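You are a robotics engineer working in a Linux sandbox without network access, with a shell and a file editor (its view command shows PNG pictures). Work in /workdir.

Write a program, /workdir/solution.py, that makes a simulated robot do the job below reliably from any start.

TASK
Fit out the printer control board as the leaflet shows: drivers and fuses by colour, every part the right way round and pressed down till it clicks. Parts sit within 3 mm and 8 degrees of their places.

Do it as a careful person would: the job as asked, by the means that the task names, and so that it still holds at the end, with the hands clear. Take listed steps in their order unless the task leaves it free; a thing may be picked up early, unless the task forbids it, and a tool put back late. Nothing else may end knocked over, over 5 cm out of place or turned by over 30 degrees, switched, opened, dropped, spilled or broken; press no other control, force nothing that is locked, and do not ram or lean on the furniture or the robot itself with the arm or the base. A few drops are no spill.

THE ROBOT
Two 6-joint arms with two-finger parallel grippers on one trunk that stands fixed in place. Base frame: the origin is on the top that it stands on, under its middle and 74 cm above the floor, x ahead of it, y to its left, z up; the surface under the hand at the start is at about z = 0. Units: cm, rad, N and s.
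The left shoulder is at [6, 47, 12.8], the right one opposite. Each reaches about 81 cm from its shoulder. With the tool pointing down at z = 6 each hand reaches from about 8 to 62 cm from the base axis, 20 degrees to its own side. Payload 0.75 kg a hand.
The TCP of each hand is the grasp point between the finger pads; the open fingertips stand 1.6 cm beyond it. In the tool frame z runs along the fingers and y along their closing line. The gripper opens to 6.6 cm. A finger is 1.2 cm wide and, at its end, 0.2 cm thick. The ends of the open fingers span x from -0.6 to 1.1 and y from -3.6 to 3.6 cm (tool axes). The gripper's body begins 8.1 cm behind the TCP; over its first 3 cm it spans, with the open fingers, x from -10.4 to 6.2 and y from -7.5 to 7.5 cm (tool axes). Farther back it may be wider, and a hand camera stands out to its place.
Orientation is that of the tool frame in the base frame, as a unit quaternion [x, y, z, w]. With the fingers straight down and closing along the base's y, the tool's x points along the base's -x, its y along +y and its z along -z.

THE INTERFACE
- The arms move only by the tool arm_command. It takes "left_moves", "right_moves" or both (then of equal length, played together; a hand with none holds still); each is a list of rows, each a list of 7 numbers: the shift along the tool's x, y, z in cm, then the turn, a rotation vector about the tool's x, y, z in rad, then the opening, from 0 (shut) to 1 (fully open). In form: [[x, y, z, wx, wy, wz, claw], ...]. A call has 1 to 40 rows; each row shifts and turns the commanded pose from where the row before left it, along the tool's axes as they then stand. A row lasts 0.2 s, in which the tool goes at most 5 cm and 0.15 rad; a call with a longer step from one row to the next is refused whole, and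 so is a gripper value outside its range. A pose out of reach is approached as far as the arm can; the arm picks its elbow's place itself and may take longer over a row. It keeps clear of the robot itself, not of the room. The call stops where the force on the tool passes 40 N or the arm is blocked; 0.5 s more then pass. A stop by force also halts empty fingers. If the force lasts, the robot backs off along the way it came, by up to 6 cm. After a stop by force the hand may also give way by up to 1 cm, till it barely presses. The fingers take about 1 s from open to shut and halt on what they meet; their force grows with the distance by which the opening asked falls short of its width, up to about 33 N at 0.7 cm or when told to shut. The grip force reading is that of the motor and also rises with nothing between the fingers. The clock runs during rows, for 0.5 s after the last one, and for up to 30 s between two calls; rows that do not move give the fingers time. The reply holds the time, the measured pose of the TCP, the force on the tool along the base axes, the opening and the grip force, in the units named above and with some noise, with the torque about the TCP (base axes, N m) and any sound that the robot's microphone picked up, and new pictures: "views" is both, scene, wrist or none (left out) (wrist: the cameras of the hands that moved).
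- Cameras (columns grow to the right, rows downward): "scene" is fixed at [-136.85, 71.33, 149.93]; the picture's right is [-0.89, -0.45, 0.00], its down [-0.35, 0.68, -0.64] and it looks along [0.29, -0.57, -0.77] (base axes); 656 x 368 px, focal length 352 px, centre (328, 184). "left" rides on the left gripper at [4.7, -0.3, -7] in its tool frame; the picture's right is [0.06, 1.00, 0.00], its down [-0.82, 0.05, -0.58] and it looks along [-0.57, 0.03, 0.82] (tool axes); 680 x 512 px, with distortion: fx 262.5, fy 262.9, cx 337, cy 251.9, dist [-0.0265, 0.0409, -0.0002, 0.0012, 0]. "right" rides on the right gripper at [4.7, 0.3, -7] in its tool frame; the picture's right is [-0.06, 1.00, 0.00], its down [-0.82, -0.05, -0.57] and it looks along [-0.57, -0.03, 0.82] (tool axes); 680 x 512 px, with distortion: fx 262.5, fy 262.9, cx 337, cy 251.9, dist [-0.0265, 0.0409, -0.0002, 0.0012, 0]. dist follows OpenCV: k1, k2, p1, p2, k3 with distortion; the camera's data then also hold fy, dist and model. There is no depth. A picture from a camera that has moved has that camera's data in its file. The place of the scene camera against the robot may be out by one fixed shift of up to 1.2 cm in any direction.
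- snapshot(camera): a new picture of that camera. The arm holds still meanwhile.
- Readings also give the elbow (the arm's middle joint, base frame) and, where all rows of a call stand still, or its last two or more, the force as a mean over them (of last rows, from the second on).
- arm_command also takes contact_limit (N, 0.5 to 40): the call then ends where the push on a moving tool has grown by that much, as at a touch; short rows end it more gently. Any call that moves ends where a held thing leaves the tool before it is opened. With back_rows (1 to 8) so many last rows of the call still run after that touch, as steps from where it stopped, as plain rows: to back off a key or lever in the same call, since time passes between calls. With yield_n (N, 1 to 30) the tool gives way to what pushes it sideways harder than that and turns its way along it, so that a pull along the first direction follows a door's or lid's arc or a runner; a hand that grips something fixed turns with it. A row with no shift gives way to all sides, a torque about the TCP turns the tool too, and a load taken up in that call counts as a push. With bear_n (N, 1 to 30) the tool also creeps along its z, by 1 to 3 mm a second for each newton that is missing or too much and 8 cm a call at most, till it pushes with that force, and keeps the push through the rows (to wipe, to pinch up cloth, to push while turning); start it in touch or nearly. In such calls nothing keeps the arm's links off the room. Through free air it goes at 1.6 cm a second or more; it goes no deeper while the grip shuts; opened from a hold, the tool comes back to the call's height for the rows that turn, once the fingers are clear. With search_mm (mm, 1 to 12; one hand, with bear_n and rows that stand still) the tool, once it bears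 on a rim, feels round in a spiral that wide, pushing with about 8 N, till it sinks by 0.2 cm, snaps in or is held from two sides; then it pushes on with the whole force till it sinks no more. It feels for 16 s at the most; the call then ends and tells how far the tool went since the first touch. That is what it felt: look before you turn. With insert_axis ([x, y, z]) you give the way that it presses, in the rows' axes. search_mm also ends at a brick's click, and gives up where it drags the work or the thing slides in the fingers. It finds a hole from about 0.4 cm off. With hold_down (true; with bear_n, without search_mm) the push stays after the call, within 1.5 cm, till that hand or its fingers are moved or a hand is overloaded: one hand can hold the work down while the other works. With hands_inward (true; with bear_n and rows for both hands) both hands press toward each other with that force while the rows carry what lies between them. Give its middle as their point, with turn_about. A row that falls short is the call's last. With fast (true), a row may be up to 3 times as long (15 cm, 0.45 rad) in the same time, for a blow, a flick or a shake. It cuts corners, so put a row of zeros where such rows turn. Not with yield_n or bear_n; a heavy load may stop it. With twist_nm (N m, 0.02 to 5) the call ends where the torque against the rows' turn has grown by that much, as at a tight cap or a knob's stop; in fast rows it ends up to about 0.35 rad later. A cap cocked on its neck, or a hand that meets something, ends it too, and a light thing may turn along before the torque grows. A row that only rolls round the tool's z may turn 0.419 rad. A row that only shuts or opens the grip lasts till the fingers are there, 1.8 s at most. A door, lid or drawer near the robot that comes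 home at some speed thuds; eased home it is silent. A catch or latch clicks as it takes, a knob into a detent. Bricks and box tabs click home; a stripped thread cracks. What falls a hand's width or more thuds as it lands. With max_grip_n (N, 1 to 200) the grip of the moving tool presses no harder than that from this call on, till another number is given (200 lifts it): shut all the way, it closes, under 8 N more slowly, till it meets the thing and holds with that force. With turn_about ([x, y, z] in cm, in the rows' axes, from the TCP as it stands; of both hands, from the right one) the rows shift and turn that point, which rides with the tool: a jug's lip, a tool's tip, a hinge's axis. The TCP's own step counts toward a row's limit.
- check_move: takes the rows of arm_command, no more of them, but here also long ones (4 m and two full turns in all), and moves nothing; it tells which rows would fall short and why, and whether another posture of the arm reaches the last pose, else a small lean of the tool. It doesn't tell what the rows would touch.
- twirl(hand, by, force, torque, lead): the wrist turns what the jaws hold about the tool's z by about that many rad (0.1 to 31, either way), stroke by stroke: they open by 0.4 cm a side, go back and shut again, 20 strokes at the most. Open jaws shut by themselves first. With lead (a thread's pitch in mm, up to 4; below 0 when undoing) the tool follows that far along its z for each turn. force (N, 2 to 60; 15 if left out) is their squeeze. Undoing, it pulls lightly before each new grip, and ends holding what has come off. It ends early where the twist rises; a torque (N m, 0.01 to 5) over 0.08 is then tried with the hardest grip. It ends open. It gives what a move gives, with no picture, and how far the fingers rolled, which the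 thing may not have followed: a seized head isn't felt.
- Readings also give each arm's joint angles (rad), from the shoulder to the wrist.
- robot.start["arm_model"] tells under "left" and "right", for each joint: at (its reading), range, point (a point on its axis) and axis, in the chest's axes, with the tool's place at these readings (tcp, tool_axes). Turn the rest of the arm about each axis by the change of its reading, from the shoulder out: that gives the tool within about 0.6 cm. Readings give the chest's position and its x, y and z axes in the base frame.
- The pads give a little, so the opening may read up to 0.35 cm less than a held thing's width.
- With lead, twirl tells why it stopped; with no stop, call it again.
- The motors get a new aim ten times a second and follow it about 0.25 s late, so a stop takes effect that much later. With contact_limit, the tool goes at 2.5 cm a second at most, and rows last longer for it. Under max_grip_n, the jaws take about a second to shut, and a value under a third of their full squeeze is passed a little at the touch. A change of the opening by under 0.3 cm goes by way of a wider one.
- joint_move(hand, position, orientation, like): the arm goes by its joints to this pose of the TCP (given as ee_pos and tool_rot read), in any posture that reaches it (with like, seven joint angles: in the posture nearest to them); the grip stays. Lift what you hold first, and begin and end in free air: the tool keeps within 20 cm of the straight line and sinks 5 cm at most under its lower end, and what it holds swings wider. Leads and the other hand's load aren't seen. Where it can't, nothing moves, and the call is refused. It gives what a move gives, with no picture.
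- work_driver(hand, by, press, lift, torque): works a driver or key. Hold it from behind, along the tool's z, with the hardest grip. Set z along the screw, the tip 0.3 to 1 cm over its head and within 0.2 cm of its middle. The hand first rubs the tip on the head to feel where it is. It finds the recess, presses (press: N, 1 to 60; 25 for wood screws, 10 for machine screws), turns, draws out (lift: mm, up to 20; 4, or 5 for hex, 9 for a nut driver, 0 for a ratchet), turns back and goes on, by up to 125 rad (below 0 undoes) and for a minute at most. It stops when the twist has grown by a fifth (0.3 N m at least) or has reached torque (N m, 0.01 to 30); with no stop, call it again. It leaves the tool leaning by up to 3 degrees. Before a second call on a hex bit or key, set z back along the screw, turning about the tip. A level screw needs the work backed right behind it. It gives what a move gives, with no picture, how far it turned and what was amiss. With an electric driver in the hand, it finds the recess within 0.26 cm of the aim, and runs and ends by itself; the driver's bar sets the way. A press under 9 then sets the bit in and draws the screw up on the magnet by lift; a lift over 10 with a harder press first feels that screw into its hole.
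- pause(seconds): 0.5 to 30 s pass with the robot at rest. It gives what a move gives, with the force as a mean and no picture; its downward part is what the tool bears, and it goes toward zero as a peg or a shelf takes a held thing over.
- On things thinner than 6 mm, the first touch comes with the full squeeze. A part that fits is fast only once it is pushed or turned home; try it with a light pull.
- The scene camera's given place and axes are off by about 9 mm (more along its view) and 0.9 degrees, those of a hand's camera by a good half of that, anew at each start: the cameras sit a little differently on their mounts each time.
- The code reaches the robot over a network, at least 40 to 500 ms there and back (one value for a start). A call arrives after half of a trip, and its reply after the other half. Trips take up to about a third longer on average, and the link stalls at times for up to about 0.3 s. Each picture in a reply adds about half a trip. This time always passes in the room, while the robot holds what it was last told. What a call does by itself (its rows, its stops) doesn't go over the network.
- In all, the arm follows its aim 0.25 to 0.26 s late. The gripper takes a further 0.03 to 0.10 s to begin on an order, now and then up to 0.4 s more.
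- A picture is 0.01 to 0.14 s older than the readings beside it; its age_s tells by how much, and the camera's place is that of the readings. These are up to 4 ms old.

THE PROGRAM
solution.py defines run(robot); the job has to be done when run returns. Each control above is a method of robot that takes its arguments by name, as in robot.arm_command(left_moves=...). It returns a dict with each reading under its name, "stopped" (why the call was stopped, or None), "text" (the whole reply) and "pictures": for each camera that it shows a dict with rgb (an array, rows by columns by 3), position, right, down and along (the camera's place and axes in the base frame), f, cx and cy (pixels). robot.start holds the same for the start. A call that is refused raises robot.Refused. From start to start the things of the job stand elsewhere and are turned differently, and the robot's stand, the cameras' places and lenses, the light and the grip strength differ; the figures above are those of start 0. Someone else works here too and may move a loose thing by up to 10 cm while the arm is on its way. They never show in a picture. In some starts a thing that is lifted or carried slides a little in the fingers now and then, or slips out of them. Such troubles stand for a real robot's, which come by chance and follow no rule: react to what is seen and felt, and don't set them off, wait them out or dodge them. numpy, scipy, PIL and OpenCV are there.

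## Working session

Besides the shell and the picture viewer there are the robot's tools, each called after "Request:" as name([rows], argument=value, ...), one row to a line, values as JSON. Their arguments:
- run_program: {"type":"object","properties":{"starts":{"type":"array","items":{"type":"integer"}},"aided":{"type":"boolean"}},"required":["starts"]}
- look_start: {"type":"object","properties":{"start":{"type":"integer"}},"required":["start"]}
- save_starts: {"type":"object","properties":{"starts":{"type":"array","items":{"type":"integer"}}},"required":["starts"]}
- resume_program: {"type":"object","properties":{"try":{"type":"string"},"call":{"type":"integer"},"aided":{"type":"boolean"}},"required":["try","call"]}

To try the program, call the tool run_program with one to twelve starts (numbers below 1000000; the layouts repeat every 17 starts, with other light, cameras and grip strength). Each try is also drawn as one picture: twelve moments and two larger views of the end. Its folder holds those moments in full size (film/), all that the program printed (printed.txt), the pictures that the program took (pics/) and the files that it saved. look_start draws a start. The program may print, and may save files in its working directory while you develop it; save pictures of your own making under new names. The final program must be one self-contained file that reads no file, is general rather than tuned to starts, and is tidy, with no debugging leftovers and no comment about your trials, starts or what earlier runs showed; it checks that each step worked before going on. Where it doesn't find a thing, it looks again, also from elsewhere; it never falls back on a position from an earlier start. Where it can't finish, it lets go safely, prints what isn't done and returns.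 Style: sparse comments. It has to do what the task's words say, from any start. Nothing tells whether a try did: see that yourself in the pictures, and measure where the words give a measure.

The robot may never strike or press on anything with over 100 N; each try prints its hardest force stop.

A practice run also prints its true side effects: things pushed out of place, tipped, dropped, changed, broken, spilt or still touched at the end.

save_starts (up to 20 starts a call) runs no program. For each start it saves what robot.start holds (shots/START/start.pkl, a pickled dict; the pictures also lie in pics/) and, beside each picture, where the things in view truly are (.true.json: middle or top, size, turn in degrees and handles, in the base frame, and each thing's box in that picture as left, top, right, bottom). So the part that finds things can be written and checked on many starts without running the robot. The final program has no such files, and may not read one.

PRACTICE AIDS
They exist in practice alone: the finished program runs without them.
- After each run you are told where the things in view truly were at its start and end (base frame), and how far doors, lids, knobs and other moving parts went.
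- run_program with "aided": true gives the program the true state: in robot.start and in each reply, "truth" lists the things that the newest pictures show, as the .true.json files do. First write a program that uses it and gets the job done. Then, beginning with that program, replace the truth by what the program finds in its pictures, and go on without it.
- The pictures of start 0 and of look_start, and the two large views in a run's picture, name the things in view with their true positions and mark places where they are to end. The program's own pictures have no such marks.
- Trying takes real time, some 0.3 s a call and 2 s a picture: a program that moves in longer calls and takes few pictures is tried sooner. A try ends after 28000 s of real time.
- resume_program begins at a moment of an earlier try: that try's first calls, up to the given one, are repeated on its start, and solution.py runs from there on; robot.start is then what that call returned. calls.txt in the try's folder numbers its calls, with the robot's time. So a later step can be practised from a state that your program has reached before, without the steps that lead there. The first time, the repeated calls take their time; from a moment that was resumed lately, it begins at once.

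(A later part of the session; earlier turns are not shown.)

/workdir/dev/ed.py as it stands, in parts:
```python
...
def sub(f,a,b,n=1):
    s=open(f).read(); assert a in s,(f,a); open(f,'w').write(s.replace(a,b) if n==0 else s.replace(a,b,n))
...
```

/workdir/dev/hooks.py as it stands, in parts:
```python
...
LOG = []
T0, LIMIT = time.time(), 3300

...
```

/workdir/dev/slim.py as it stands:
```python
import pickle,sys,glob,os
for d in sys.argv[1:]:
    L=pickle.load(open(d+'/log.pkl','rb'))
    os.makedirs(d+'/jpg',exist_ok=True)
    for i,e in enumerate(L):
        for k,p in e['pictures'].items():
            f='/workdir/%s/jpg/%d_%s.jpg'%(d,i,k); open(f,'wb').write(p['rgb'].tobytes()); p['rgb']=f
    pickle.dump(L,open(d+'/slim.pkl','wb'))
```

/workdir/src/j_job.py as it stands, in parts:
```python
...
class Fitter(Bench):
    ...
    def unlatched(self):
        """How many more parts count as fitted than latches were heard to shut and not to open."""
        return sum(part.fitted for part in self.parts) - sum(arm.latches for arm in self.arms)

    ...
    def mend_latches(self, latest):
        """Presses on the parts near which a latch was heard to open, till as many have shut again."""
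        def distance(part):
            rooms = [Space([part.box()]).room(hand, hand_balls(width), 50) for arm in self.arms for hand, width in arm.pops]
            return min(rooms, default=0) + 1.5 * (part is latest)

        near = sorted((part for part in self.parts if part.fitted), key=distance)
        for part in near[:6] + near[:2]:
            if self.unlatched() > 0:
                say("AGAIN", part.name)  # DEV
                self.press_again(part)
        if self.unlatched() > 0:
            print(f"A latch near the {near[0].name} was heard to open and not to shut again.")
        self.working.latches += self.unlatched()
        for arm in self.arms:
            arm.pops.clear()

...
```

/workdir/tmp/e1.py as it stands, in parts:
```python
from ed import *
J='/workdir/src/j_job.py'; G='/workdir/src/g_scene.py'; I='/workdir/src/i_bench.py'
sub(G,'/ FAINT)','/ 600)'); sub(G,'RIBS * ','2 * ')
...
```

Request:
resume_program(try="033_start59", call=359, aided=true)

```text
start 59: the program ran to its end; ended at 1627 s after 342 calls; force stops 0; side effects: none; picture: runs/036_start59/film.png
truly, at the start (base frame, cm): purple motor driver middle [38.2, 25.2, 0.6], turned 172.0 degrees; red motor driver middle [42.2, 7.1, 0.6], turned 105.0 degrees; yellow motor driver middle [39.6, 13.4, 0.6], turned -68.0 degrees; pink motor driver middle [27.0, 8.8, 0.6], turned 109.0 degrees; brown fuse middle [27.2, -2.7, 1.7], turned -88.0 degrees; wide terminal plug middle [22.7, -17.3, 1.2], turned -178.0 degrees; narrow terminal plug middle [34.0, -6.3, 1.2], turned -47.0 degrees; relay middle [36.5, 3.3, 1.5], turned -52.0 degrees; radio module middle [36.9, -14.5, 0.8], turned -78.0 degrees; memory card middle [21.1, 18.6, 2.2], turned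 -90.0 degrees; memory stick middle [21.1, 13.2, 2.9], turned -90.0 degrees; heat sink middle [32.6, -2.6, 0.8], turned 158.0 degrees; heat sink middle [39.7, -23.6, 0.8], turned -33.0 degrees; leaflet middle [56.0, 3.6, 13.3], turned -86.0 degrees; fuse holder middle [26.7, -23.3, 0.7], turned -90.0 degrees; driver holder middle [26.7, 16.0, 0.9], turned -90.0 degrees
truly, at the end (base frame, cm): purple motor driver middle [27.1, 4.0, 2.0], turned -90.0 degrees; yellow motor driver middle [27.1, -2.6, 2.0], turned -90.0 degrees; pink motor driver middle [27.1, -5.9, 2.0], turned -90.0 degrees; brown fuse middle [13.5, 0.5, 0.3], turned -163.0 degrees; blue fuse middle [10.4, -13.3, 0.3], turned 137.0 degrees; wide terminal plug middle [22.7, -17.3, 1.2], turned -178.0 degrees; narrow terminal plug middle [34.0, -6.3, 1.2], turned -47.0 degrees; relay middle [36.5, 3.3, 1.5], turned -52.0 degrees; radio module middle [36.9, -14.5, 0.8], turned -78.0 degrees; heat sink middle [27.1, 0.7, 3.1], turned -90.0 degrees; heat sink middle [15.9, 10.8, 0.8], turned 29.0 degrees; heat sink middle [27.1, 4.0, 3.1], turned -90.0 degrees; heat sink middle [27.1, -2.6, 3.1], turned 90.0 degrees; driver holder middle [26.7, 16.0, 0.9], turned -90.0 degrees; small gear middle [25.7, 39.5, 0.8], turned -90.0 degrees; idler gear middle [26.4, 32.5, 0.8], turned -90.0 degrees
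033_start59:359 [ 0.  -0.2  0.4]
0 AGAIN yellow driver
21 loosened  [27.1 0.7 2.0] 0 [27.1 0.7 3.1] 0
21 mended  [27.1 0.7 2.0] 0 [27.1 0.7 3.1] 0
33 loosened  [27.1 4.0 2.2] 0 [27.1 4.0 3.2] 0
33 AGAIN purple driver
45 mended  [27.1 4.0 2.0] 0 [27.1 4.0 3.1] 0
59 loosened  [27.1 -2.6 2.0] 0 [27.1 -2.6 3.2] 0
59 AGAIN yellow driver
71 AGAIN heat sink of the red driver
83 AGAIN heat sink of the yellow driver
91 AGAIN red driver
100 mended  [27.1 -2.6 2.0] 0 [27.1 -2.6 3.1] 0
113 loosened  [27.1 0.7 2.0] 0 [27.1 0.7 3.2] 0
113 AGAIN red driver
128 AGAIN heat sink of the purple driver
139 AGAIN heat sink of the red driver
148 AGAIN heat sink of the yellow driver
157 AGAIN purple driver
166 AGAIN yellow driver
175 mended  [27.1 0.7 2.0] 0 [27.1 0.7 3.1] 0
188 loosened  [27.1 4.0 2.0] 0 [27.1 4.0 3.2] 0
188 AGAIN purple driver
203 AGAIN heat sink of the purple driver
212 mended  [27.1 4.0 2.0] 0 [27.1 4.0 3.1] 0
224 loosened  [27.1 -2.6 2.0] 0 [27.1 -2.6 3.1] 0
224 AGAIN yellow driver
233 mended  [27.1 -2.6 2.0] 0 [27.1 -2.6 3.1] 0
248 loosened  [27.1 0.7 2.0] 0 [27.1 0.7 3.2] 0
248 AGAIN red driver
260 AGAIN heat sink of the yellow driver
269 AGAIN heat sink of the red driver
278 AGAIN heat sink of the purple driver
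286 AGAIN yellow driver
296 AGAIN purple driver
306 mended  [27.1 0.7 2.0] 0 [27.1 0.7 3.1] 0
319 loosened  [27.1 4.0 2.0] 0 [27.1 4.0 3.2] 0
319 AGAIN purple driver
334 AGAIN heat sink of the purple driver
342 mended  [27.1 4.0 2.0] 0 [27.1 4.0 3.1] 0
[(9, 'snap'), (18, 'pop'), (19, 'snap'), (29, 'pop'), (30, 'snap, pop'), (43, 'snap'), (51, 'pop, pop'), (69, 'snap'), (82, 'pop'), (90, 'snap'), (98, 'snap'), (105, 'pop'), (136, 'pop'), (147, 'snap'), (156, 'pop'), (164, 'snap'), (173, 'snap'), (180, 'pop'), (211, 'snap'), (221, 'pop'), (231, 'snap'), (240, 'pop'), (268, 'pop'), (277, 'snap'), (285, 'pop'), (294, 'snap'), (304, 'snap'), (311, 'pop'), (341, 'snap')]
calls 343 pics 54 real 600 cpu 21
```

```bash
cd /workdir; grep -E "ramp|heard|AGAIN|home|exam|press" runs/036_start59/out.txt | sed -E 's/fit .* d (\[[^]]*\]).* (t[0-9]+) .*/\1 \2/' | cut -c1-110 | sed -n 12,130p
```

```text
51 heard pop
51 heard pop
59 AGAIN yellow driver
69 heard snap
69 press 11 3.42 [0.6 1.3] [1.7 2.7 9.2] True
71 AGAIN heat sink of the red driver
73 exam sink red driver [0.4 0.6 1.0] t0
80 ramp [-0.3 0.0 0.7] [1.6 6.1 11.3]
81 ramp [-0.2 0.0 0.7] [-3.9 -5.7 9.5]
82 heard pop
82 ramp [0.1 0.7 -0.1] [-2.9 -4.3 11.4]
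82 home sink red driver click False off [0.1 0.7 -0.1] w 0.67
83 AGAIN heat sink of the yellow driver
85 exam sink yellow driver [-0.6 0.2 2.5] t0
90 heard snap
90 home sink yellow driver click True off [-0.1 0.7 -0.4] w 0.65
91 AGAIN red driver
98 heard snap
98 press 11 0.12 [0.0 0.1] [3.6 7.1 13.0] True
105 heard pop
113 AGAIN red driver
123 press 11 0.10 [-0.0 0.0] [-1.0 -2.3 10.3] False
124 press 17 0.11 [0.0 0.0] [3.6 8.6 19.3] False
125 press 23 0.22 [-0.0 -0.0] [1.9 5.0 24.7] False
126 press 29 0.22 [0.1 -0.0] [-3.1 -5.2 26.0] False
128 AGAIN heat sink of the purple driver
130 exam sink purple driver [0.1 0.5 1.1] t0
136 heard pop
136 ramp [-0.7 0.8 -0.0] [3.1 8.4 10.0]
136 home sink purple driver click False off [-0.7 0.8 -0.0] w 0.75
139 exam sink purple driver [-0.3 -2.3 -2.8] t0
139 AGAIN heat sink of the red driver
141 exam sink red driver [0.2 0.3 2.3] t0
147 heard snap
147 home sink red driver click True off [-0.1 -0.0 -0.9] w 0.79
148 AGAIN heat sink of the yellow driver
150 exam sink yellow driver [-0.3 0.2 1.3] t0
156 heard pop
156 ramp [0.9 -0.1 -0.6] [1.1 0.2 8.1]
156 home sink yellow driver click False off [0.9 -0.1 -0.6] w 0.67
157 AGAIN purple driver
164 heard snap
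164 press 11 1.53 [0.1 0.1] [-2.8 -4.5 8.8] True
166 AGAIN yellow driver
173 heard snap
173 press 11 1.26 [0.5 1.3] [-3.8 -10.7 7.8] True
180 heard pop
188 AGAIN purple driver
198 press 11 1.01 [-0.2 0.1] [-0.1 1.4 12.4] False
199 press 17 1.10 [-0.2 0.0] [4.7 11.5 20.0] False
200 press 23 1.11 [-0.2 0.1] [1.0 2.3 24.6] False
201 press 29 1.11 [-0.2 0.1] [7.1 14.3 31.7] False
203 AGAIN heat sink of the purple driver
205 exam sink purple driver [0.4 0.7 2.5] t0
211 heard snap
211 ramp [-0.3 0.6 -0.2] [0.0 0.2 4.7]
211 home sink purple driver click True off [-0.3 0.6 -0.2] w 0.76
221 heard pop
224 AGAIN yellow driver
231 heard snap
231 press 11 0.97 [-0.0 0.2] [0.2 -0.7 10.6] True
240 heard pop
248 AGAIN red driver
255 press 11 0.09 [0.0 -0.0] [0.5 1.4 11.5] False
256 press 17 0.17 [0.0 -0.0] [-3.9 -9.9 15.2] False
257 press 23 0.16 [0.0 -0.0] [-0.6 -2.5 17.9] False
258 press 29 0.16 [0.1 0.1] [-0.3 -0.6 26.7] False
260 AGAIN heat sink of the yellow driver
262 exam sink yellow driver [-0.3 0.1 1.3] t0
268 heard pop
268 ramp [-0.7 -0.3 -0.4] [-2.8 -7.9 7.5]
268 home sink yellow driver click False off [-0.7 -0.3 -0.4] w 0.68
269 AGAIN heat sink of the red driver
271 exam sink red driver [0.3 -0.1 2.4] t0
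277 heard snap
277 home sink red driver click True off [-0.6 -0.7 -1.0] w 0.63
278 AGAIN heat sink of the purple driver
280 exam sink purple driver [0.3 0.3 1.5] t0
285 heard pop
285 home sink purple driver click False off [0.3 1.1 0.0] w 0.61
286 AGAIN yellow driver
294 heard snap
294 press 11 1.83 [0.0 0.5] [2.0 1.7 10.6] True
296 AGAIN purple driver
304 heard snap
304 press 11 2.53 [0.7 1.1] [-3.4 -8.0 9.2] True
311 heard pop
319 AGAIN purple driver
329 press 11 0.42 [0.0 0.2] [0.9 3.0 10.4] False
330 press 17 0.41 [0.1 0.1] [-4.7 -10.7 14.4] False
331 press 23 0.50 [0.0 0.0] [-5.0 -10.7 19.6] False
332 press 29 0.51 [0.1 0.1] [6.5 16.7 31.0] False
334 AGAIN heat sink of the purple driver
336 exam sink purple driver [0.1 0.8 2.3] t0
341 heard snap
341 home sink purple driver click True off [-0.7 0.4 -0.4] w 0.63
```

```bash
cd /workdir; cat > tmp/e2.py <<'EOF'
from ed import *
J='/workdir/src/j_job.py'
sub(J,'''        for part in near[:6] + near[:2]:
            if self.unlatched() > 0:
''','''        for part in itertools.chain(*((each, each.base) for each in near[:6])):
            if part and self.unlatched() > 0:
''')
EOF
./py tmp/e2.py; sed -i 's/time.time(), 3300/time.time(), 3600/' dev/hooks.py; ./py dev/build.py dev/hooks.py dev/rep.py; rm -rf runs/035* runs/036*/log.pkl; df -h . | tail -1
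```

```text
/dev/vda        252G   12G   71G  14% /
```

Request:
run_program(starts=[63,64,65,66,67,68,69,70,71,72], aided=true)

```text
start 63: the program ran to its end; ended at 1359 s after 538 calls; force stops 0; side effects: none; picture: runs/037_start63/film.png
truly, at the start (base frame, cm): purple motor driver middle [28.1, 21.0, 1.2], turned -117.0 degrees; red motor driver middle [42.5, 5.3, 0.6], turned 94.0 degrees; yellow motor driver middle [35.2, 15.0, 0.9], turned -100.0 degrees; pink motor driver middle [20.5, 13.9, 0.6], turned 27.0 degrees; brown fuse middle [26.4, -32.3, 0.3], turned 128.0 degrees; wide terminal plug middle [41.2, -8.5, 1.2], turned 86.0 degrees; radio module middle [24.3, -7.6, 1.5], turned -55.0 degrees; memory card middle [23.5, 23.5, 2.2], turned -117.0 degrees; memory stick middle [21.1, 18.7, 2.9], turned -117.0 degrees; heat sink middle [42.9, 10.2, 0.8], turned -88.0 degrees; heat sink middle [35.9, -3.8, 0.8], turned -98.0 degrees; heat sink middle [39.5, -14.3, 0.8], turned 75.0 degrees; heat sink middle [35.2, 4.1, 0.8], turned 156.0 degrees; driver holder middle [27.4, 18.7, 0.9], turned -117.0 degrees; fuse holder middle [26.7, -23.3, 0.7], turned -90.0 degrees; retaining cap middle [33.2, 30.5, 0.8], turned -90.0 degrees
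truly, at the end (base frame, cm): purple motor driver middle [27.1, 4.0, 2.0], turned -90.0 degrees; red motor driver middle [27.1, 0.7, 2.0], turned -90.0 degrees; yellow motor driver middle [27.1, -2.6, 2.0], turned -90.0 degrees; pink motor driver middle [27.1, -5.9, 2.0], turned -90.0 degrees; red fuse middle [19.9, -6.6, 2.4], turned 90.0 degrees; blue fuse middle [19.9, -9.1, 2.4], turned -90.0 degrees; relay middle [20.1, -11.9, 2.9], turned 90.0 degrees; radio module middle [27.3, -10.7, 2.2], turned -90.0 degrees; memory card middle [23.7, -10.4, 3.0], turned -90.0 degrees; heat sink middle [27.1, -5.9, 3.1], turned -89.0 degrees; heat sink middle [27.1, 4.0, 3.1], turned -90.0 degrees; heat sink middle [27.1, -2.6, 3.1], turned -90.0 degrees; heat sink middle [27.1, 0.7, 3.1], turned -90.0 degrees; idler gear middle [26.4, 32.5, 0.8], turned -90.0 degrees; spur gear middle [33.7, 37.5, 0.6], turned -90.0 degrees; large gear middle [19.2, 38.0, 0.8], turned -90.0 degrees
23 board [23.7 -3.9 -90.3] 7
calls 539 pics 165 real 1909 cpu 261

start 64: the program ran to its end; ended at 1190 s after 462 calls; force stops 0; side effects: none; picture: runs/037_start64/film.png
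truly, at the start (base frame, cm): purple motor driver middle [32.5, 21.1, 0.6], turned 66.0 degrees; red motor driver middle [27.3, 17.4, 0.6], turned -137.0 degrees; yellow motor driver middle [45.5, 21.8, 0.6], turned 100.0 degrees; pink motor driver middle [32.2, 12.8, 0.6], turned -88.0 degrees; red fuse middle [24.6, -32.6, 0.3], turned 46.0 degrees; wide terminal plug middle [37.7, -16.1, 1.2], turned 13.0 degrees; relay middle [34.0, -35.8, 1.5], turned -109.0 degrees; radio module middle [21.4, -22.3, 1.4], turned -67.0 degrees; heat sink middle [34.0, -8.2, 0.8], turned -58.0 degrees; heat sink middle [40.4, 4.2, 0.8], turned 58.0 degrees; fuse holder middle [26.7, -23.3, 0.7], turned -90.0 degrees; retaining cap middle [33.2, 30.5, 0.8], turned -90.0 degrees; driver holder middle [14.2, 18.5, 0.9], turned -68.0 degrees; idler gear middle [26.4, 32.5, 0.8], turned -90.0 degrees; leaflet middle [56.6, -4.7, 13.3], turned -89.0 degrees; spur gear middle [33.7, 37.5, 0.6], turned -90.0 degrees
truly, at the end (base frame, cm): pink motor driver middle [27.1, -5.9, 2.0], turned -90.0 degrees; red fuse middle [19.8, -6.6, 2.4], turned 90.0 degrees; blue fuse middle [19.9, -9.1, 2.4], turned -90.0 degrees; relay middle [20.1, -11.9, 3.0], turned -90.0 degrees; radio module middle [27.3, -10.7, 2.2], turned -91.0 degrees; memory card middle [23.7, -10.4, 3.0], turned -90.0 degrees; heat sink middle [27.1, -2.6, 3.1], turned 90.0 degrees; heat sink middle [27.1, 0.7, 3.1], turned 90.0 degrees; heat sink middle [27.1, 4.0, 3.1], turned 90.0 degrees; heat sink middle [27.1, -5.9, 3.1], turned 90.0 degrees; idler gear middle [26.4, 32.5, 0.8], turned -90.0 degrees; spur gear middle [33.7, 37.5, 0.6], turned -90.0 degrees; retaining cap middle [33.2, 30.5, 0.8], turned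 -90.0 degrees; fuse holder middle [26.7, -23.3, 0.7], turned -90.0 degrees; spacer middle [38.4, 46.3, 1.2], turned -90.0 degrees; spacer middle [38.4, 51.5, 1.2], turned -90.0 degrees
23 board [24.2 -3.2 -89.0] 6
calls 463 pics 147 real 1692 cpu 201

start 65: the program ran to its end; ended at 1487 s after 542 calls; force stops 1, the hardest at 40 N; side effects: none; picture: runs/037_start65/film.png
truly, at the start (base frame, cm): red motor driver middle [39.9, 9.7, 0.6], turned -22.0 degrees; yellow motor driver middle [23.4, 23.9, 1.2], turned 75.0 degrees; brown fuse middle [22.7, -23.3, 0.9], turned -172.0 degrees; wide terminal plug middle [39.2, -3.6, 1.2], turned -141.0 degrees; narrow terminal plug middle [38.2, -24.1, 1.2], turned -1.0 degrees; radio module middle [35.4, -30.9, 0.8], turned 27.0 degrees; heat sink middle [31.0, -36.8, 0.8], turned -25.0 degrees; heat sink middle [34.7, 4.9, 0.8], turned 88.0 degrees; heat sink middle [40.4, -17.1, 0.8], turned -180.0 degrees; leaflet middle [56.1, -2.6, 13.3], turned -94.0 degrees; fuse holder middle [25.4, -21.6, 0.7], turned -89.0 degrees; driver holder middle [18.4, 18.1, 0.9], turned -60.0 degrees; retaining cap middle [33.2, 30.5, 0.8], turned -90.0 degrees; idler gear middle [26.4, 32.5, 0.8], turned -90.0 degrees; spur gear middle [33.7, 37.5, 0.6], turned -90.0 degrees
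truly, at the end (base frame, cm): purple motor driver middle [27.1, 4.0, 2.0], turned -90.0 degrees; red motor driver middle [27.1, 0.7, 2.0], turned -90.0 degrees; yellow motor driver middle [27.1, -2.6, 2.0], turned -90.0 degrees; pink motor driver middle [34.8, 0.0, 0.6], turned 39.0 degrees; red fuse middle [19.9, -6.6, 2.4], turned 90.0 degrees; blue fuse middle [20.0, -9.1, 2.5], turned -91.0 degrees; relay middle [20.1, -11.9, 2.9], turned -90.0 degrees; radio module middle [27.3, -10.7, 2.2], turned -90.0 degrees; memory card middle [23.7, -10.4, 3.0], turned -90.0 degrees; heat sink middle [27.1, -2.6, 3.1], turned 90.0 degrees; heat sink middle [27.1, 0.7, 3.1], turned 90.0 degrees; heat sink middle [27.1, 4.0, 3.1], turned 90.0 degrees; heat sink middle [46.3, -15.0, 0.8], turned 179.0 degrees; idler gear middle [26.4, 32.5, 0.8], turned -90.0 degrees; small gear middle [25.7, 39.5, 0.8], turned -90.0 degrees; spur gear middle [33.7, 37.5, 0.6], turned -90.0 degrees
23 board [23.3 -3.6 -89.4] 6
70 helper [-2.0 -2.9 0.4] [-0.1 0.7 -0.7] [-0.1 -0.5 -0.9]
143 TROUBLE pink driver the fingers met something
153 TROUBLE pink driver the fingers met something
163 TROUBLE pink driver the fingers met something
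173 TROUBLE pink driver the fingers met something
183 TROUBLE pink driver the fingers met something
193 TROUBLE pink driver the fingers met something
381 STOP stopped in row 2 (right hand): the force on the tool passed its limit at 40 N (the reading [0.2 3.8 0.6]
383 TROUBLE red fuse the grip was wrong
519 TROUBLE card it has moved
Not fitted: the pink driver (the fingers met something)
calls 543 pics 178 real 2034 cpu 289

start 66: the program ran to its end; ended at 1357 s after 539 calls; force stops 0; side effects: none; picture: runs/037_start66/film.png
truly, at the start (base frame, cm): purple motor driver middle [32.3, 15.5, 1.2], turned 165.0 degrees; red motor driver middle [41.9, -2.6, 0.6], turned 46.0 degrees; yellow motor driver middle [40.4, 6.6, 0.6], turned -66.0 degrees; pink motor driver middle [20.5, 10.2, 0.6], turned -9.0 degrees; brown fuse middle [28.7, -13.4, 1.7], turned -47.0 degrees; red fuse middle [27.2, -26.3, 0.9], turned -84.0 degrees; blue fuse middle [24.0, -10.8, 1.7], turned -102.0 degrees; wide terminal plug middle [36.9, -40.6, 1.2], turned 114.0 degrees; narrow terminal plug middle [45.3, -19.3, 1.2], turned -76.0 degrees; relay middle [15.4, -34.3, 1.5], turned 108.0 degrees; radio module middle [40.6, -15.2, 0.8], turned 126.0 degrees; memory card middle [26.1, 18.6, 2.2], turned -90.0 degrees; memory stick middle [26.1, 13.2, 2.9], turned -90.0 degrees; heat sink middle [16.7, 2.7, 0.8], turned -88.0 degrees; heat sink middle [38.8, 26.0, 0.8], turned 8.0 degrees; heat sink middle [51.4, 16.0, 0.8], turned 98.0 degrees
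truly, at the end (base frame, cm): yellow motor driver middle [32.1, -2.6, 2.0], turned -90.0 degrees; pink motor driver middle [32.1, -5.9, 2.0], turned -90.0 degrees; brown fuse middle [24.9, -4.1, 2.4], turned -90.0 degrees; red fuse middle [24.9, -6.6, 2.4], turned 90.0 degrees; blue fuse middle [24.9, -9.1, 2.4], turned 90.0 degrees; wide terminal plug middle [24.7, 3.7, 2.6], turned -90.0 degrees; narrow terminal plug middle [24.7, -0.7, 2.6], turned -90.0 degrees; relay middle [25.1, -11.9, 2.9], turned 90.0 degrees; radio module middle [32.3, -10.7, 2.2], turned -90.0 degrees; memory card middle [28.7, -10.4, 3.0], turned -90.0 degrees; memory stick middle [28.4, 4.2, 3.8], turned -89.0 degrees; heat sink middle [32.1, 0.7, 3.1], turned 90.0 degrees; heat sink middle [32.1, -2.6, 3.1], turned 90.0 degrees; heat sink middle [32.1, -5.9, 3.1], turned 92.0 degrees; heat sink middle [32.1, 4.0, 3.1], turned 90.0 degrees; large gear middle [24.2, 38.0, 0.8], turned -90.0 degrees
23 board [28.6 -3.5 -90.1] 4
284 AGAIN pink driver
calls 540 pics 164 real 1915 cpu 236

start 67: the program ran to its end; ended at 1227 s after 459 calls; force stops 0; side effects: none; picture: runs/037_start67/film.png
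truly, at the start (base frame, cm): red motor driver middle [31.7, 13.6, 1.2], turned -90.0 degrees; yellow motor driver middle [35.1, 18.0, 1.0], turned -66.0 degrees; pink motor driver middle [35.2, 4.9, 0.6], turned -135.0 degrees; narrow terminal plug middle [35.7, -25.5, 1.8], turned 29.0 degrees; radio module middle [41.7, -15.1, 0.8], turned -153.0 degrees; heat sink middle [35.8, -0.1, 0.8], turned -31.0 degrees; heat sink middle [40.1, -11.1, 0.8], turned 15.0 degrees; heat sink middle [34.5, -8.8, 0.8], turned -117.0 degrees; fuse holder middle [29.9, -24.1, 0.7], turned -90.0 degrees; driver holder middle [26.7, 16.0, 0.9], turned -90.0 degrees; leaflet middle [55.5, -4.2, 13.3], turned -88.0 degrees; retaining cap middle [33.2, 30.5, 0.8], turned -90.0 degrees; idler gear middle [26.4, 32.5, 0.8], turned -90.0 degrees; spur gear middle [33.7, 37.5, 0.6], turned -90.0 degrees; small gear middle [25.7, 39.5, 0.8], turned -90.0 degrees; large gear middle [19.2, 38.0, 0.8], turned -90.0 degrees
truly, at the end (base frame, cm): purple motor driver middle [27.1, 4.0, 2.0], turned -90.0 degrees; red motor driver middle [27.1, 0.7, 2.0], turned -90.0 degrees; yellow motor driver middle [27.1, -2.6, 2.0], turned -90.0 degrees; pink motor driver middle [27.1, -5.9, 2.0], turned -90.0 degrees; red fuse middle [19.9, -6.6, 2.5], turned 91.0 degrees; blue fuse middle [19.9, -9.1, 2.4], turned 88.0 degrees; relay middle [20.1, -11.9, 2.9], turned 90.0 degrees; radio module middle [27.3, -10.7, 2.2], turned -91.0 degrees; memory card middle [23.7, -10.4, 3.0], turned -90.0 degrees; heat sink middle [27.1, 4.0, 3.1], turned 90.0 degrees; heat sink middle [27.1, 0.7, 3.1], turned 90.0 degrees; heat sink middle [27.1, -2.6, 3.1], turned -90.0 degrees; heat sink middle [27.1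, -5.9, 3.1], turned 90.0 degrees; idler gear middle [26.4, 32.5, 0.8], turned -90.0 degrees; spur gear middle [33.7, 37.5, 0.6], turned -90.0 degrees; retaining cap middle [33.2, 30.5, 0.8], turned -90.0 degrees
23 board [23.1 -3.3 -89.8] 7
calls 460 pics 150 real 1701 cpu 182

start 68: the program ran to its end; ended at 1473 s after 505 calls; force stops 0; side effects: none; picture: runs/037_start68/film.png
truly, at the start (base frame, cm): purple motor driver middle [31.4, 22.4, 0.6], turned 54.0 degrees; red motor driver middle [42.1, -1.6, 0.6], turned -96.0 degrees; yellow motor driver middle [42.4, 23.0, 0.6], turned 6.0 degrees; pink motor driver middle [30.6, 6.0, 0.6], turned -95.0 degrees; brown fuse middle [11.3, -23.5, 0.5], turned -7.0 degrees; red fuse middle [12.4, -20.6, 0.9], turned -24.0 degrees; blue fuse middle [27.0, -15.3, 1.7], turned -154.0 degrees; wide terminal plug middle [18.4, -6.6, 1.2], turned -120.0 degrees; narrow terminal plug middle [40.2, -37.9, 1.2], turned -37.0 degrees; relay middle [13.2, -11.4, 1.5], turned -131.0 degrees; radio module middle [32.3, -34.1, 0.8], turned -179.0 degrees; memory card middle [26.6, 16.8, 2.2], turned -96.0 degrees; memory stick middle [26.0, 11.4, 2.9], turned -96.0 degrees; heat sink middle [42.0, 3.3, 0.8], turned 69.0 degrees; heat sink middle [8.5, 5.9, 0.8], turned -97.0 degrees; heat sink middle [32.6, -29.9, 0.8], turned 82.0 degrees
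truly, at the end (base frame, cm): purple motor driver middle [32.1, -1.0, 2.0], turned -90.0 degrees; red motor driver middle [32.1, -4.3, 2.0], turned -90.0 degrees; yellow motor driver middle [32.1, -7.6, 2.0], turned -90.0 degrees; pink motor driver middle [32.1, -10.9, 2.0], turned -89.0 degrees; red fuse middle [24.9, -11.6, 2.4], turned 91.0 degrees; blue fuse middle [24.9, -14.1, 2.4], turned 90.0 degrees; wide terminal plug middle [24.7, -1.3, 2.6], turned -90.0 degrees; narrow terminal plug middle [24.7, -5.7, 2.6], turned -91.0 degrees; relay middle [25.1, -16.9, 2.9], turned -90.0 degrees; radio module middle [32.3, -15.7, 2.2], turned -90.0 degrees; memory card middle [28.7, -15.4, 3.0], turned -90.0 degrees; memory stick middle [28.4, -0.8, 3.7], turned -90.0 degrees; heat sink middle [32.1, -1.0, 3.1], turned 91.0 degrees; heat sink middle [32.1, -10.9, 3.1], turned 90.0 degrees; heat sink middle [32.1, -4.3, 3.1], turned -89.0 degrees; heat sink middle [32.1, -7.6, 3.1], turned 90.0 degrees
23 board [29.2 -8.4 -89.8] 7
calls 506 pics 156 real 1963 cpu 237

start 69: the program ran to its end; ended at 1900 s after 581 calls; force stops 1, the hardest at 40 N; side effects: none; picture: runs/037_start69/film.png
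truly, at the start (base frame, cm): purple motor driver middle [30.5, 22.1, 1.2], turned -93.0 degrees; red motor driver middle [39.2, 16.2, 0.8], turned 68.0 degrees; yellow motor driver middle [38.0, 24.2, 1.2], turned 48.0 degrees; wide terminal plug middle [41.8, -19.2, 1.2], turned -138.0 degrees; narrow terminal plug middle [32.9, -31.0, 0.7], turned -144.0 degrees; relay middle [33.3, -10.2, 0.8], turned 42.0 degrees; radio module middle [29.6, -34.3, 0.8], turned -141.0 degrees; heat sink middle [39.1, 4.2, 0.8], turned -123.0 degrees; driver holder middle [30.8, 19.6, 0.9], turned -93.0 degrees; retaining cap middle [33.2, 30.5, 0.8], turned -90.0 degrees; idler gear middle [26.4, 32.5, 0.8], turned -90.0 degrees; fuse holder middle [26.8, -22.8, 0.7], turned -83.0 degrees; spur gear middle [33.7, 37.5, 0.6], turned -90.0 degrees; leaflet middle [55.6, 3.5, 13.3], turned -92.0 degrees; small gear middle [25.7, 39.5, 0.8], turned -90.0 degrees; large gear middle [19.2, 38.0, 0.8], turned -90.0 degrees
truly, at the end (base frame, cm): purple motor driver middle [27.1, 4.0, 2.0], turned -90.0 degrees; red motor driver middle [27.1, 0.7, 2.0], turned -90.0 degrees; yellow motor driver middle [27.1, -2.6, 2.0], turned -90.0 degrees; pink motor driver middle [27.1, -5.9, 2.0], turned -90.0 degrees; red fuse middle [19.9, -6.6, 2.4], turned -90.0 degrees; blue fuse middle [19.9, -9.1, 2.5], turned -91.0 degrees; relay middle [20.1, -11.9, 2.9], turned -90.0 degrees; radio module middle [27.3, -10.7, 2.2], turned -90.0 degrees; memory card middle [23.7, -10.4, 3.0], turned -89.0 degrees; memory stick middle [23.4, 4.1, 3.7], turned -90.0 degrees; heat sink middle [27.1, 0.7, 3.1], turned 90.0 degrees; heat sink middle [27.1, -5.9, 3.1], turned 90.0 degrees; heat sink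 middle [27.1, 4.0, 3.1], turned 89.0 degrees; heat sink middle [27.1, -2.6, 3.1], turned -90.0 degrees; idler gear middle [26.4, 32.5, 0.8], turned -90.0 degrees; small gear middle [25.7, 39.5, 0.8], turned -90.0 degrees
23 board [23.2 -3.6 -90.1] 5
32 STOP stopped in row 4 (left hand): the held thing left the tool; the commanded pose is now the  [0.0 2.5 0.8]
33 TROUBLE pink driver it is stuck
47 STOP stopped in row 4 (left hand): the held thing left the tool; the commanded pose is now the  [-1.3 0.9 0.4]
48 TROUBLE pink driver it is stuck
62 STOP stopped in row 3 (left hand): the held thing left the tool; the commanded pose is now the  [1.2 -3.4 1.7]
63 TROUBLE pink driver stopped in row 3 (left hand): the held thing left the tool; 
315 TROUBLE heat sink of the pink driver not found
378 STOP stopped in row 2 (right hand): the force on the tool passed its limit at 40 N (the reading [0.6 3.2 -2.7]
380 TROUBLE brown fuse the grip was wrong
calls 582 pics 218 real 2358 cpu 355

start 70: the program ran to its end; ended at 1788 s after 623 calls; force stops 0; side effects: none; picture: runs/037_start70/film.png
truly, at the start (base frame, cm): purple motor driver middle [24.4, 25.9, 0.6], turned 135.0 degrees; red motor driver middle [38.0, 2.2, 0.6], turned 167.0 degrees; yellow motor driver middle [38.5, 17.6, 0.6], turned 25.0 degrees; pink motor driver middle [26.3, 13.6, 1.2], turned -90.0 degrees; brown fuse middle [25.2, -17.1, 0.9], turned -69.0 degrees; blue fuse middle [25.3, -0.7, 1.7], turned 62.0 degrees; wide terminal plug middle [39.3, -2.1, 1.2], turned -51.0 degrees; relay middle [36.3, -7.2, 1.5], turned 19.0 degrees; radio module middle [26.0, -35.9, 0.8], turned 77.0 degrees; memory card middle [21.1, 18.6, 2.2], turned -90.0 degrees; heat sink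 middle [41.1, 11.2, 0.8], turned 42.0 degrees; heat sink middle [30.7, -32.3, 0.8], turned -65.0 degrees; heat sink middle [33.8, 3.7, 0.8], turned -112.0 degrees; leaflet middle [53.9, -13.8, 13.3], turned -88.0 degrees; driver holder middle [26.7, 16.0, 0.9], turned -90.0 degrees; fuse holder middle [29.2, -22.3, 0.7], turned -91.0 degrees
truly, at the end (base frame, cm): red motor driver middle [27.1, 0.7, 2.0], turned -90.0 degrees; yellow motor driver middle [27.1, -2.6, 2.0], turned -90.0 degrees; pink motor driver middle [27.1, -5.9, 2.0], turned -90.0 degrees; brown fuse middle [19.9, -4.1, 2.4], turned 89.0 degrees; red fuse middle [19.9, -6.6, 2.5], turned 88.0 degrees; blue fuse middle [19.9, -9.1, 2.4], turned -89.0 degrees; relay middle [20.1, -11.9, 3.0], turned 90.0 degrees; radio module middle [27.3, -10.7, 2.2], turned -90.0 degrees; memory card middle [23.7, -10.4, 3.0], turned -91.0 degrees; heat sink middle [27.1, 0.7, 3.1], turned 91.0 degrees; heat sink middle [27.1, 4.0, 3.1], turned 90.0 degrees; heat sink middle [27.1, -5.9, 3.1], turned -91.0 degrees; heat sink middle [27.1, -2.6, 3.1], turned -90.0 degrees; spur gear middle [33.7, 37.5, 0.6], turned -90.0 degrees; retaining cap middle [33.2, 30.5, 0.8], turned -90.0 degrees; fuse holder middle [29.4, -22.0, 0.7], turned -91.0 degrees
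23 board [24.3 -3.2 -89.5] 5
50 STOP stopped in row 9 (left hand): the held thing left the tool; the commanded pose is now the  [0.2 1.9 -1.0]
51 TROUBLE blue fuse it is stuck
305 TROUBLE heat sink of the pink driver not found
458 TROUBLE blue fuse it did not go in
calls 624 pics 208 real 2270 cpu 305

start 71: the program ran to its end; ended at 1572 s after 539 calls; force stops 0; side effects: none; picture: runs/037_start71/film.png
truly, at the start (base frame, cm): purple motor driver middle [25.8, 19.8, 0.6], turned -11.0 degrees; red motor driver middle [28.9, 10.5, 1.2], turned -109.0 degrees; yellow motor driver middle [33.3, 16.6, 1.0], turned 29.0 degrees; pink motor driver middle [24.8, 4.9, 0.6], turned 103.0 degrees; wide terminal plug middle [31.5, -5.2, 1.4], turned 164.0 degrees; relay middle [35.3, -37.4, 1.5], turned 151.0 degrees; radio module middle [43.2, -20.2, 0.8], turned -126.0 degrees; heat sink middle [42.1, 14.6, 0.8], turned -5.0 degrees; heat sink middle [36.2, -8.9, 0.8], turned -165.0 degrees; heat sink middle [35.2, -0.3, 0.8], turned -120.0 degrees; heat sink middle [44.5, -30.9, 0.8], turned -77.0 degrees; driver holder middle [26.7, 11.0, 0.9], turned -90.0 degrees; fuse holder middle [26.7, -28.3, 0.7], turned -90.0 degrees; retaining cap middle [33.2, 25.5, 0.8], turned -90.0 degrees; idler gear middle [26.4, 27.5, 0.8], turned -90.0 degrees; leaflet middle [57.7, -12.2, 13.3], turned -90.0 degrees
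truly, at the end (base frame, cm): purple motor driver middle [27.1, -1.0, 2.0], turned -90.0 degrees; red motor driver middle [27.1, -4.3, 2.0], turned -90.0 degrees; yellow motor driver middle [27.1, -7.6, 2.0], turned -90.0 degrees; pink motor driver middle [27.1, -10.9, 2.0], turned -90.0 degrees; radio module middle [27.3, -15.7, 2.2], turned -90.0 degrees; memory card middle [23.7, -15.6, 3.0], turned -89.0 degrees; heat sink middle [27.1, -4.3, 3.1], turned 90.0 degrees; heat sink middle [27.1, -1.0, 3.1], turned -90.0 degrees; heat sink middle [27.1, -7.6, 3.1], turned 90.0 degrees; heat sink middle [27.1, -10.9, 3.1], turned -90.0 degrees; small gear middle [25.7, 34.5, 0.8], turned -90.0 degrees; large gear middle [19.2, 33.0, 0.8], turned -90.0 degrees; fuse holder middle [26.7, -28.3, 0.7], turned -90.0 degrees; idler gear middle [26.4, 27.5, 0.8], turned -90.0 degrees; spur gear middle [33.7, 32.5, 0.6], turned -90.0 degrees; drive yoke middle [19.7, 24.8, 1.2], turned -90.0 degrees
23 board [24.2 -8.7 -90.2] 6
288 TROUBLE brown fuse it did not go in
512 TROUBLE card it has moved
calls 540 pics 172 real 2057 cpu 279

start 72: the program ran to its end; ended at 1107 s after 415 calls; force stops 0; side effects: none; picture: runs/037_start72/film.png
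truly, at the start (base frame, cm): purple motor driver middle [25.9, 24.8, 0.6], turned -91.0 degrees; red motor driver middle [41.1, 0.1, 0.6], turned 87.0 degrees; yellow motor driver middle [36.2, 25.2, 0.6], turned 41.0 degrees; pink motor driver middle [31.3, 13.6, 1.2], turned -90.0 degrees; wide terminal plug middle [41.5, -11.2, 1.2], turned 60.0 degrees; narrow terminal plug middle [36.1, -35.0, 1.2], turned 5.0 degrees; radio module middle [27.6, -17.1, 0.8], turned -87.0 degrees; memory card middle [26.1, 18.6, 2.2], turned -90.0 degrees; memory stick middle [26.1, 13.2, 2.9], turned -90.0 degrees; heat sink middle [43.1, 22.0, 0.8], turned -41.0 degrees; heat sink middle [44.3, 13.1, 0.8], turned 82.0 degrees; fuse holder middle [31.7, -23.3, 0.7], turned -90.0 degrees; leaflet middle [57.2, -14.1, 13.3], turned -99.0 degrees; driver holder middle [31.7, 16.0, 0.9], turned -90.0 degrees; drive yoke middle [24.7, 29.8, 1.2], turned -90.0 degrees; idler gear middle [31.4, 32.5, 0.8], turned -90.0 degrees
truly, at the end (base frame, cm): red motor driver middle [32.1, 0.7, 2.0], turned -90.0 degrees; yellow motor driver middle [32.1, -2.6, 2.0], turned -90.0 degrees; pink motor driver middle [32.1, -5.9, 2.0], turned -90.0 degrees; brown fuse middle [24.9, -4.1, 2.4], turned 90.0 degrees; red fuse middle [24.9, -6.6, 2.4], turned 90.0 degrees; blue fuse middle [24.9, -9.1, 2.4], turned 90.0 degrees; wide terminal plug middle [24.7, 3.7, 2.6], turned -90.0 degrees; narrow terminal plug middle [24.7, -0.7, 2.6], turned -90.0 degrees; relay middle [25.1, -11.9, 3.0], turned 90.0 degrees; radio module middle [32.3, -10.7, 2.2], turned -89.0 degrees; memory card middle [28.7, -10.4, 3.0], turned -90.0 degrees; memory stick middle [28.4, 4.1, 3.7], turned -90.0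 degrees; heat sink middle [32.1, -5.9, 3.1], turned -90.0 degrees; heat sink middle [32.1, 4.0, 3.1], turned 91.0 degrees; heat sink middle [32.1, 0.7, 3.1], turned 90.0 degrees; heat sink middle [32.1, -2.6, 3.1], turned 90.0 degrees
23 board [28.9 -3.6 -90.2] 6
245 TROUBLE brown fuse the grip was wrong
calls 416 pics 135 real 1553 cpu 168
```

```bash
cd /workdir; for d in runs/037*; do ./py dev/slim.py $d; done >/dev/null; ./py dev/summ.py 037 | awk '/^==|^final/ || length($0)>62' | cut -c1-260
```

```text
== 037_start63 L 12
  76 purpleD      E3.2 plan3.0 g1 d0/-1 p11 p17 p23 p29 E2.9 * home OK
 105 redD         E2.9 plan3.5 g1 d0/-1 p11 p17 p23 p29 E2.9 * p11 home OK
 167 pinkD        E2.9 stage7.1 g2 E2.3 plan7.3 g1 d0/-3 p11 p17 p23 p29 E3.1 * home OK
 380 blue fuse    E2.9 stage3.4 g1 E2.9 plan6.3 g1 d1/-4 p11 * p17 E2.9 OK
 459 relay        E2.9 stage2.8 g1 E2.9 plan5.0 g1 d1/-5 p11 * p17 OK
final radio module z2.2 T2;
== 037_start64 L 13
 267 red fuse     E2.7 stage3.4 g2 E2.9 plan6.4 g2 d2/-4 d2/-4 p11 * p17 OK
 313 blue fuse    E2.9 stage6.2 g3 E2.9 plan6.5 g2 d1/-4 p11 * p17 E3.0 OK
final red fuse z2.4 T2; relay z3.0 T2; radio module z2.2 T3;
== 037_start65 L 14
 119 pinkD        E2.9 stage6.5 g1 E2.6 plan6.7 TROUBLE(fingers met something) E2.8 plan7.7 TROUBLE(fingers met something) E2.7 plan7.8 TROUBLE(fingers met something) E2.8 plan8.7 TROUBLE(fingers met something) E2.8 plan8.8 TROUBLE(fingers met something) E2.8 
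 268 sink yellowD E-2.5 E-2.3 E2.9 plan2.2 g1 d1/-4 * r home OK
 297 radio        E2.5 plan3.5 g1 d1/-1 p11 p17 p23 p29 E0.4 E1.7 E1.0 E2.8 plan4.3 g2 d0/-3 p11 * p17 OK
 373 red fuse     E2.9 plan6.4 STOP g3 TROUBLE(grip was wrong) E2.9 plan6.4 g2 d0/-3 p11 * p17 OK
 516 card         E3.1 plan3.0 TROUBLE(it has moved) E2.8 plan3.0 g2 d0/-8 p11 * p17 OK
final 
== 037_start66 L 15
 141 pinkD        E2.9 plan4.0 g0 d0/-0 p11 p17 p23 * p29 POP * E3.1 plan3.0 POP g1 d0/-2 * p11 E3.3 OK
 316 brown fuse   E2.9 stage3.1 g2 E2.9 plan6.3 g1 d1/-4 p11 * p17 OK
 352 red fuse     E2.9 stage3.7 g1 E2.9 plan6.3 g1 d1/-3 p11 * p17 OK
 507 card         E3.1 plan3.3 g2 d2/-11 d1/-9 p11 * p17 E1.8 E2.0 OK
final red fuse z2.4 T2;
== 037_start67 L 16
 215 sink pinkD   E-2.1 E-1.9 E-1.6 E2.9 plan2.2 g0 d0/-3 * r home OK
final 
== 037_start68 L 0
  94 redD         E2.9 plan4.0 g1 d0/-2 p11 p17 p23 p29 E3.1 * home OK
 147 pinkD        E2.9 stage6.8 g2 E2.6 plan6.6 g1 d0/-1 * p11 OK
 305 brown fuse   E2.5 E2.9 stage3.3 g0 E2.9 plan6.1 g1 d2/-2 * p11 OK
final brown fuse z2.5 T2; blue fuse z2.4 T2; radio module z2.2 T2;
== 037_start69 L 1
  26 pinkD        E2.9 slide3.7 g1 STOP TROUBLE(it is stuck) E2.9 E2.9 slide4.2 g0 STOP TROUBLE(it is stuck) E2.9 slide5.0 g0 STOP TROUBLE(left the tool;)
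  89 redD         E2.9 plan3.9 g1 d0/-0 p11 p17 p23 p29 E2.9 * p11 home OK
 144 pinkD        E2.9 E2.9 slide5.2 g1 E2.9 plan3.2 g1 d1/-2 * p11 E2.6 OK
 239 sink yellowD E-2.1 E-2.9 E-2.5 E2.9 plan2.2 g1 d0/-3 E3.7 * home OK
 282 sink pinkD   E-3.0 E-2.4 E-2.3 E1.4 E1.5 E1.3 E0.8 TROUBLE(driver not found) E2.9 plan2.3 g0 d0/-3 * home OK
 369 brown fuse   E2.4 E2.8 plan6.6 STOP g3 TROUBLE(grip was wrong) E2.9 plan6.8 g1 d1/-3 p11 * p17 OK
 465 narrow plug  E2.6 stage5.1 g2 E2.5 plan2.1 g1 d0/-5 p11 * p17 OK
 501 relay        E2.9 stage2.7 g1 E2.9 plan5.0 g1 d0/-4 p11 * p17 OK
final radio module z2.2 T2; brown fuse z2.4 T2;
== 037_start70 L 2
  25 blue fuse    E2.9 slide4.4 g1 STOP TROUBLE(it is stuck) E1.1 E1.1 E2.7 slide2.6 g1
 148 pinkD        E3.7 plan4.1 g1 d0/-2 * p11 POP E2.8 plan3.0 g0 d0/-2 * p11 E2.8 OK
 277 sink pinkD   E-0.3 E-1.9 E-2.1 E0.3 TROUBLE(driver not found) E2.9 plan2.2 g1 d0/-2 * home OK
 375 red fuse     E2.7 E2.7 E2.7 plan6.4 g1 d2/-5 d1/-4 * p11 OK
 407 blue fuse    E2.9 stage3.1 g1 E2.9 plan6.2 g1 d1/-6 d3/-6 d2/0 p11 p17 p23 p29 TROUBLE(not go in) E2.9 stage3.4 g1 E2.9 plan6.3 g2 d2/-6 p11 * p17 E2.9 OK
final radio module z2.2 T2; red fuse z2.5 T4;
== 037_start71 L 3
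 245 brown fuse   E0.7 E2.6 E2.9 stage3.6 g1 E2.5 plan6.3 g5 d1/-2 p11 p17 p23 p29 TROUBLE(not go in) E2.9 plan6.4 g3 d1/-4 p11 * p17 E3.2 OK
 325 red fuse     E2.8 stage4.4 g1 E2.9 plan6.2 g1 d1/-4 p11 * p17 E3.0 OK
 383 wide plug    E2.5 slide1.2 g1 E2.6 plan2.3 g1 d1/-4 p11 p17 * p23 OK
 422 narrow plug  E2.1 E2.0 E2.2 stage2.7 g2 E2.1 E2.2 E2.3 plan5.3 g1 d1/-5 p11 * p17 OK
 508 card         E3.1 plan3.3 TROUBLE(it has moved) E3.2 plan3.3 g1 d1/-6 p11 p17 * p23 OK
final radio module z2.2 T2;
== 037_start72 L 4
 236 brown fuse   E2.9 plan6.4 g4 TROUBLE(grip was wrong) E2.9 plan6.4 g2 d0/-3 p11 * p17 OK
final narrow plug z2.6 T2; radio module z2.2 T2;
```

```bash
cd /workdir; awk '$1>=128 && $1<=165' runs/037_start65/out.txt | cut -c1-200
```

```text
135 exam pink driver fit 1.70 a 0.74 d [0.1 -0.5 -0.5] 1 lead 0.78 B 2.62 at [44.2 -2.1 0.9] t90 err [-3.9 2.0 -0.5] T90 y1
135 plan pink driver right 6.77 tip [0.0 4.8 9.8] dir [0.0 0.6 -0.8] w 1.54 2.64
139 pre pink driver fit 1.35 a 0.71 d [0.2 -0.5 -0.5] 1 err [-3.7 1.5 -1.0] T90 y-0
143 TROUBLE pink driver the fingers met something
146 exam pink driver fit 1.53 a 0.83 d [-0.3 0.2 0.7] 1 lead 1.12 B 2.83 at [44.2 -2.1 1.0] t90 err [-4.0 1.7 -0.4] T90 y0
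146 plan pink driver right 7.75 tip [0.0 3.9 11.0] dir [0.0 0.7 -0.7] w 1.54 2.64
149 pre pink driver fit 1.32 a 0.72 d [0.1 -0.0 0.4] 0 err [-3.9 1.7 -0.0] T90 y1
153 TROUBLE pink driver the fingers met something
156 exam pink driver fit 1.44 a 0.80 d [-0.0 -0.0 -0.3] 1 lead 1.22 B 2.74 at [44.2 -2.1 1.0] t90 err [-3.9 1.7 -0.3] T90 y0
156 plan pink driver right 7.82 tip [0.0 4.8 9.8] dir [0.0 0.6 -0.8] w 1.54 2.64
159 pre pink driver fit 1.34 a 0.71 d [0.3 -0.3 -0.5] 1 err [-3.7 1.4 -0.9] T90 y-0
163 TROUBLE pink driver the fingers met something
```

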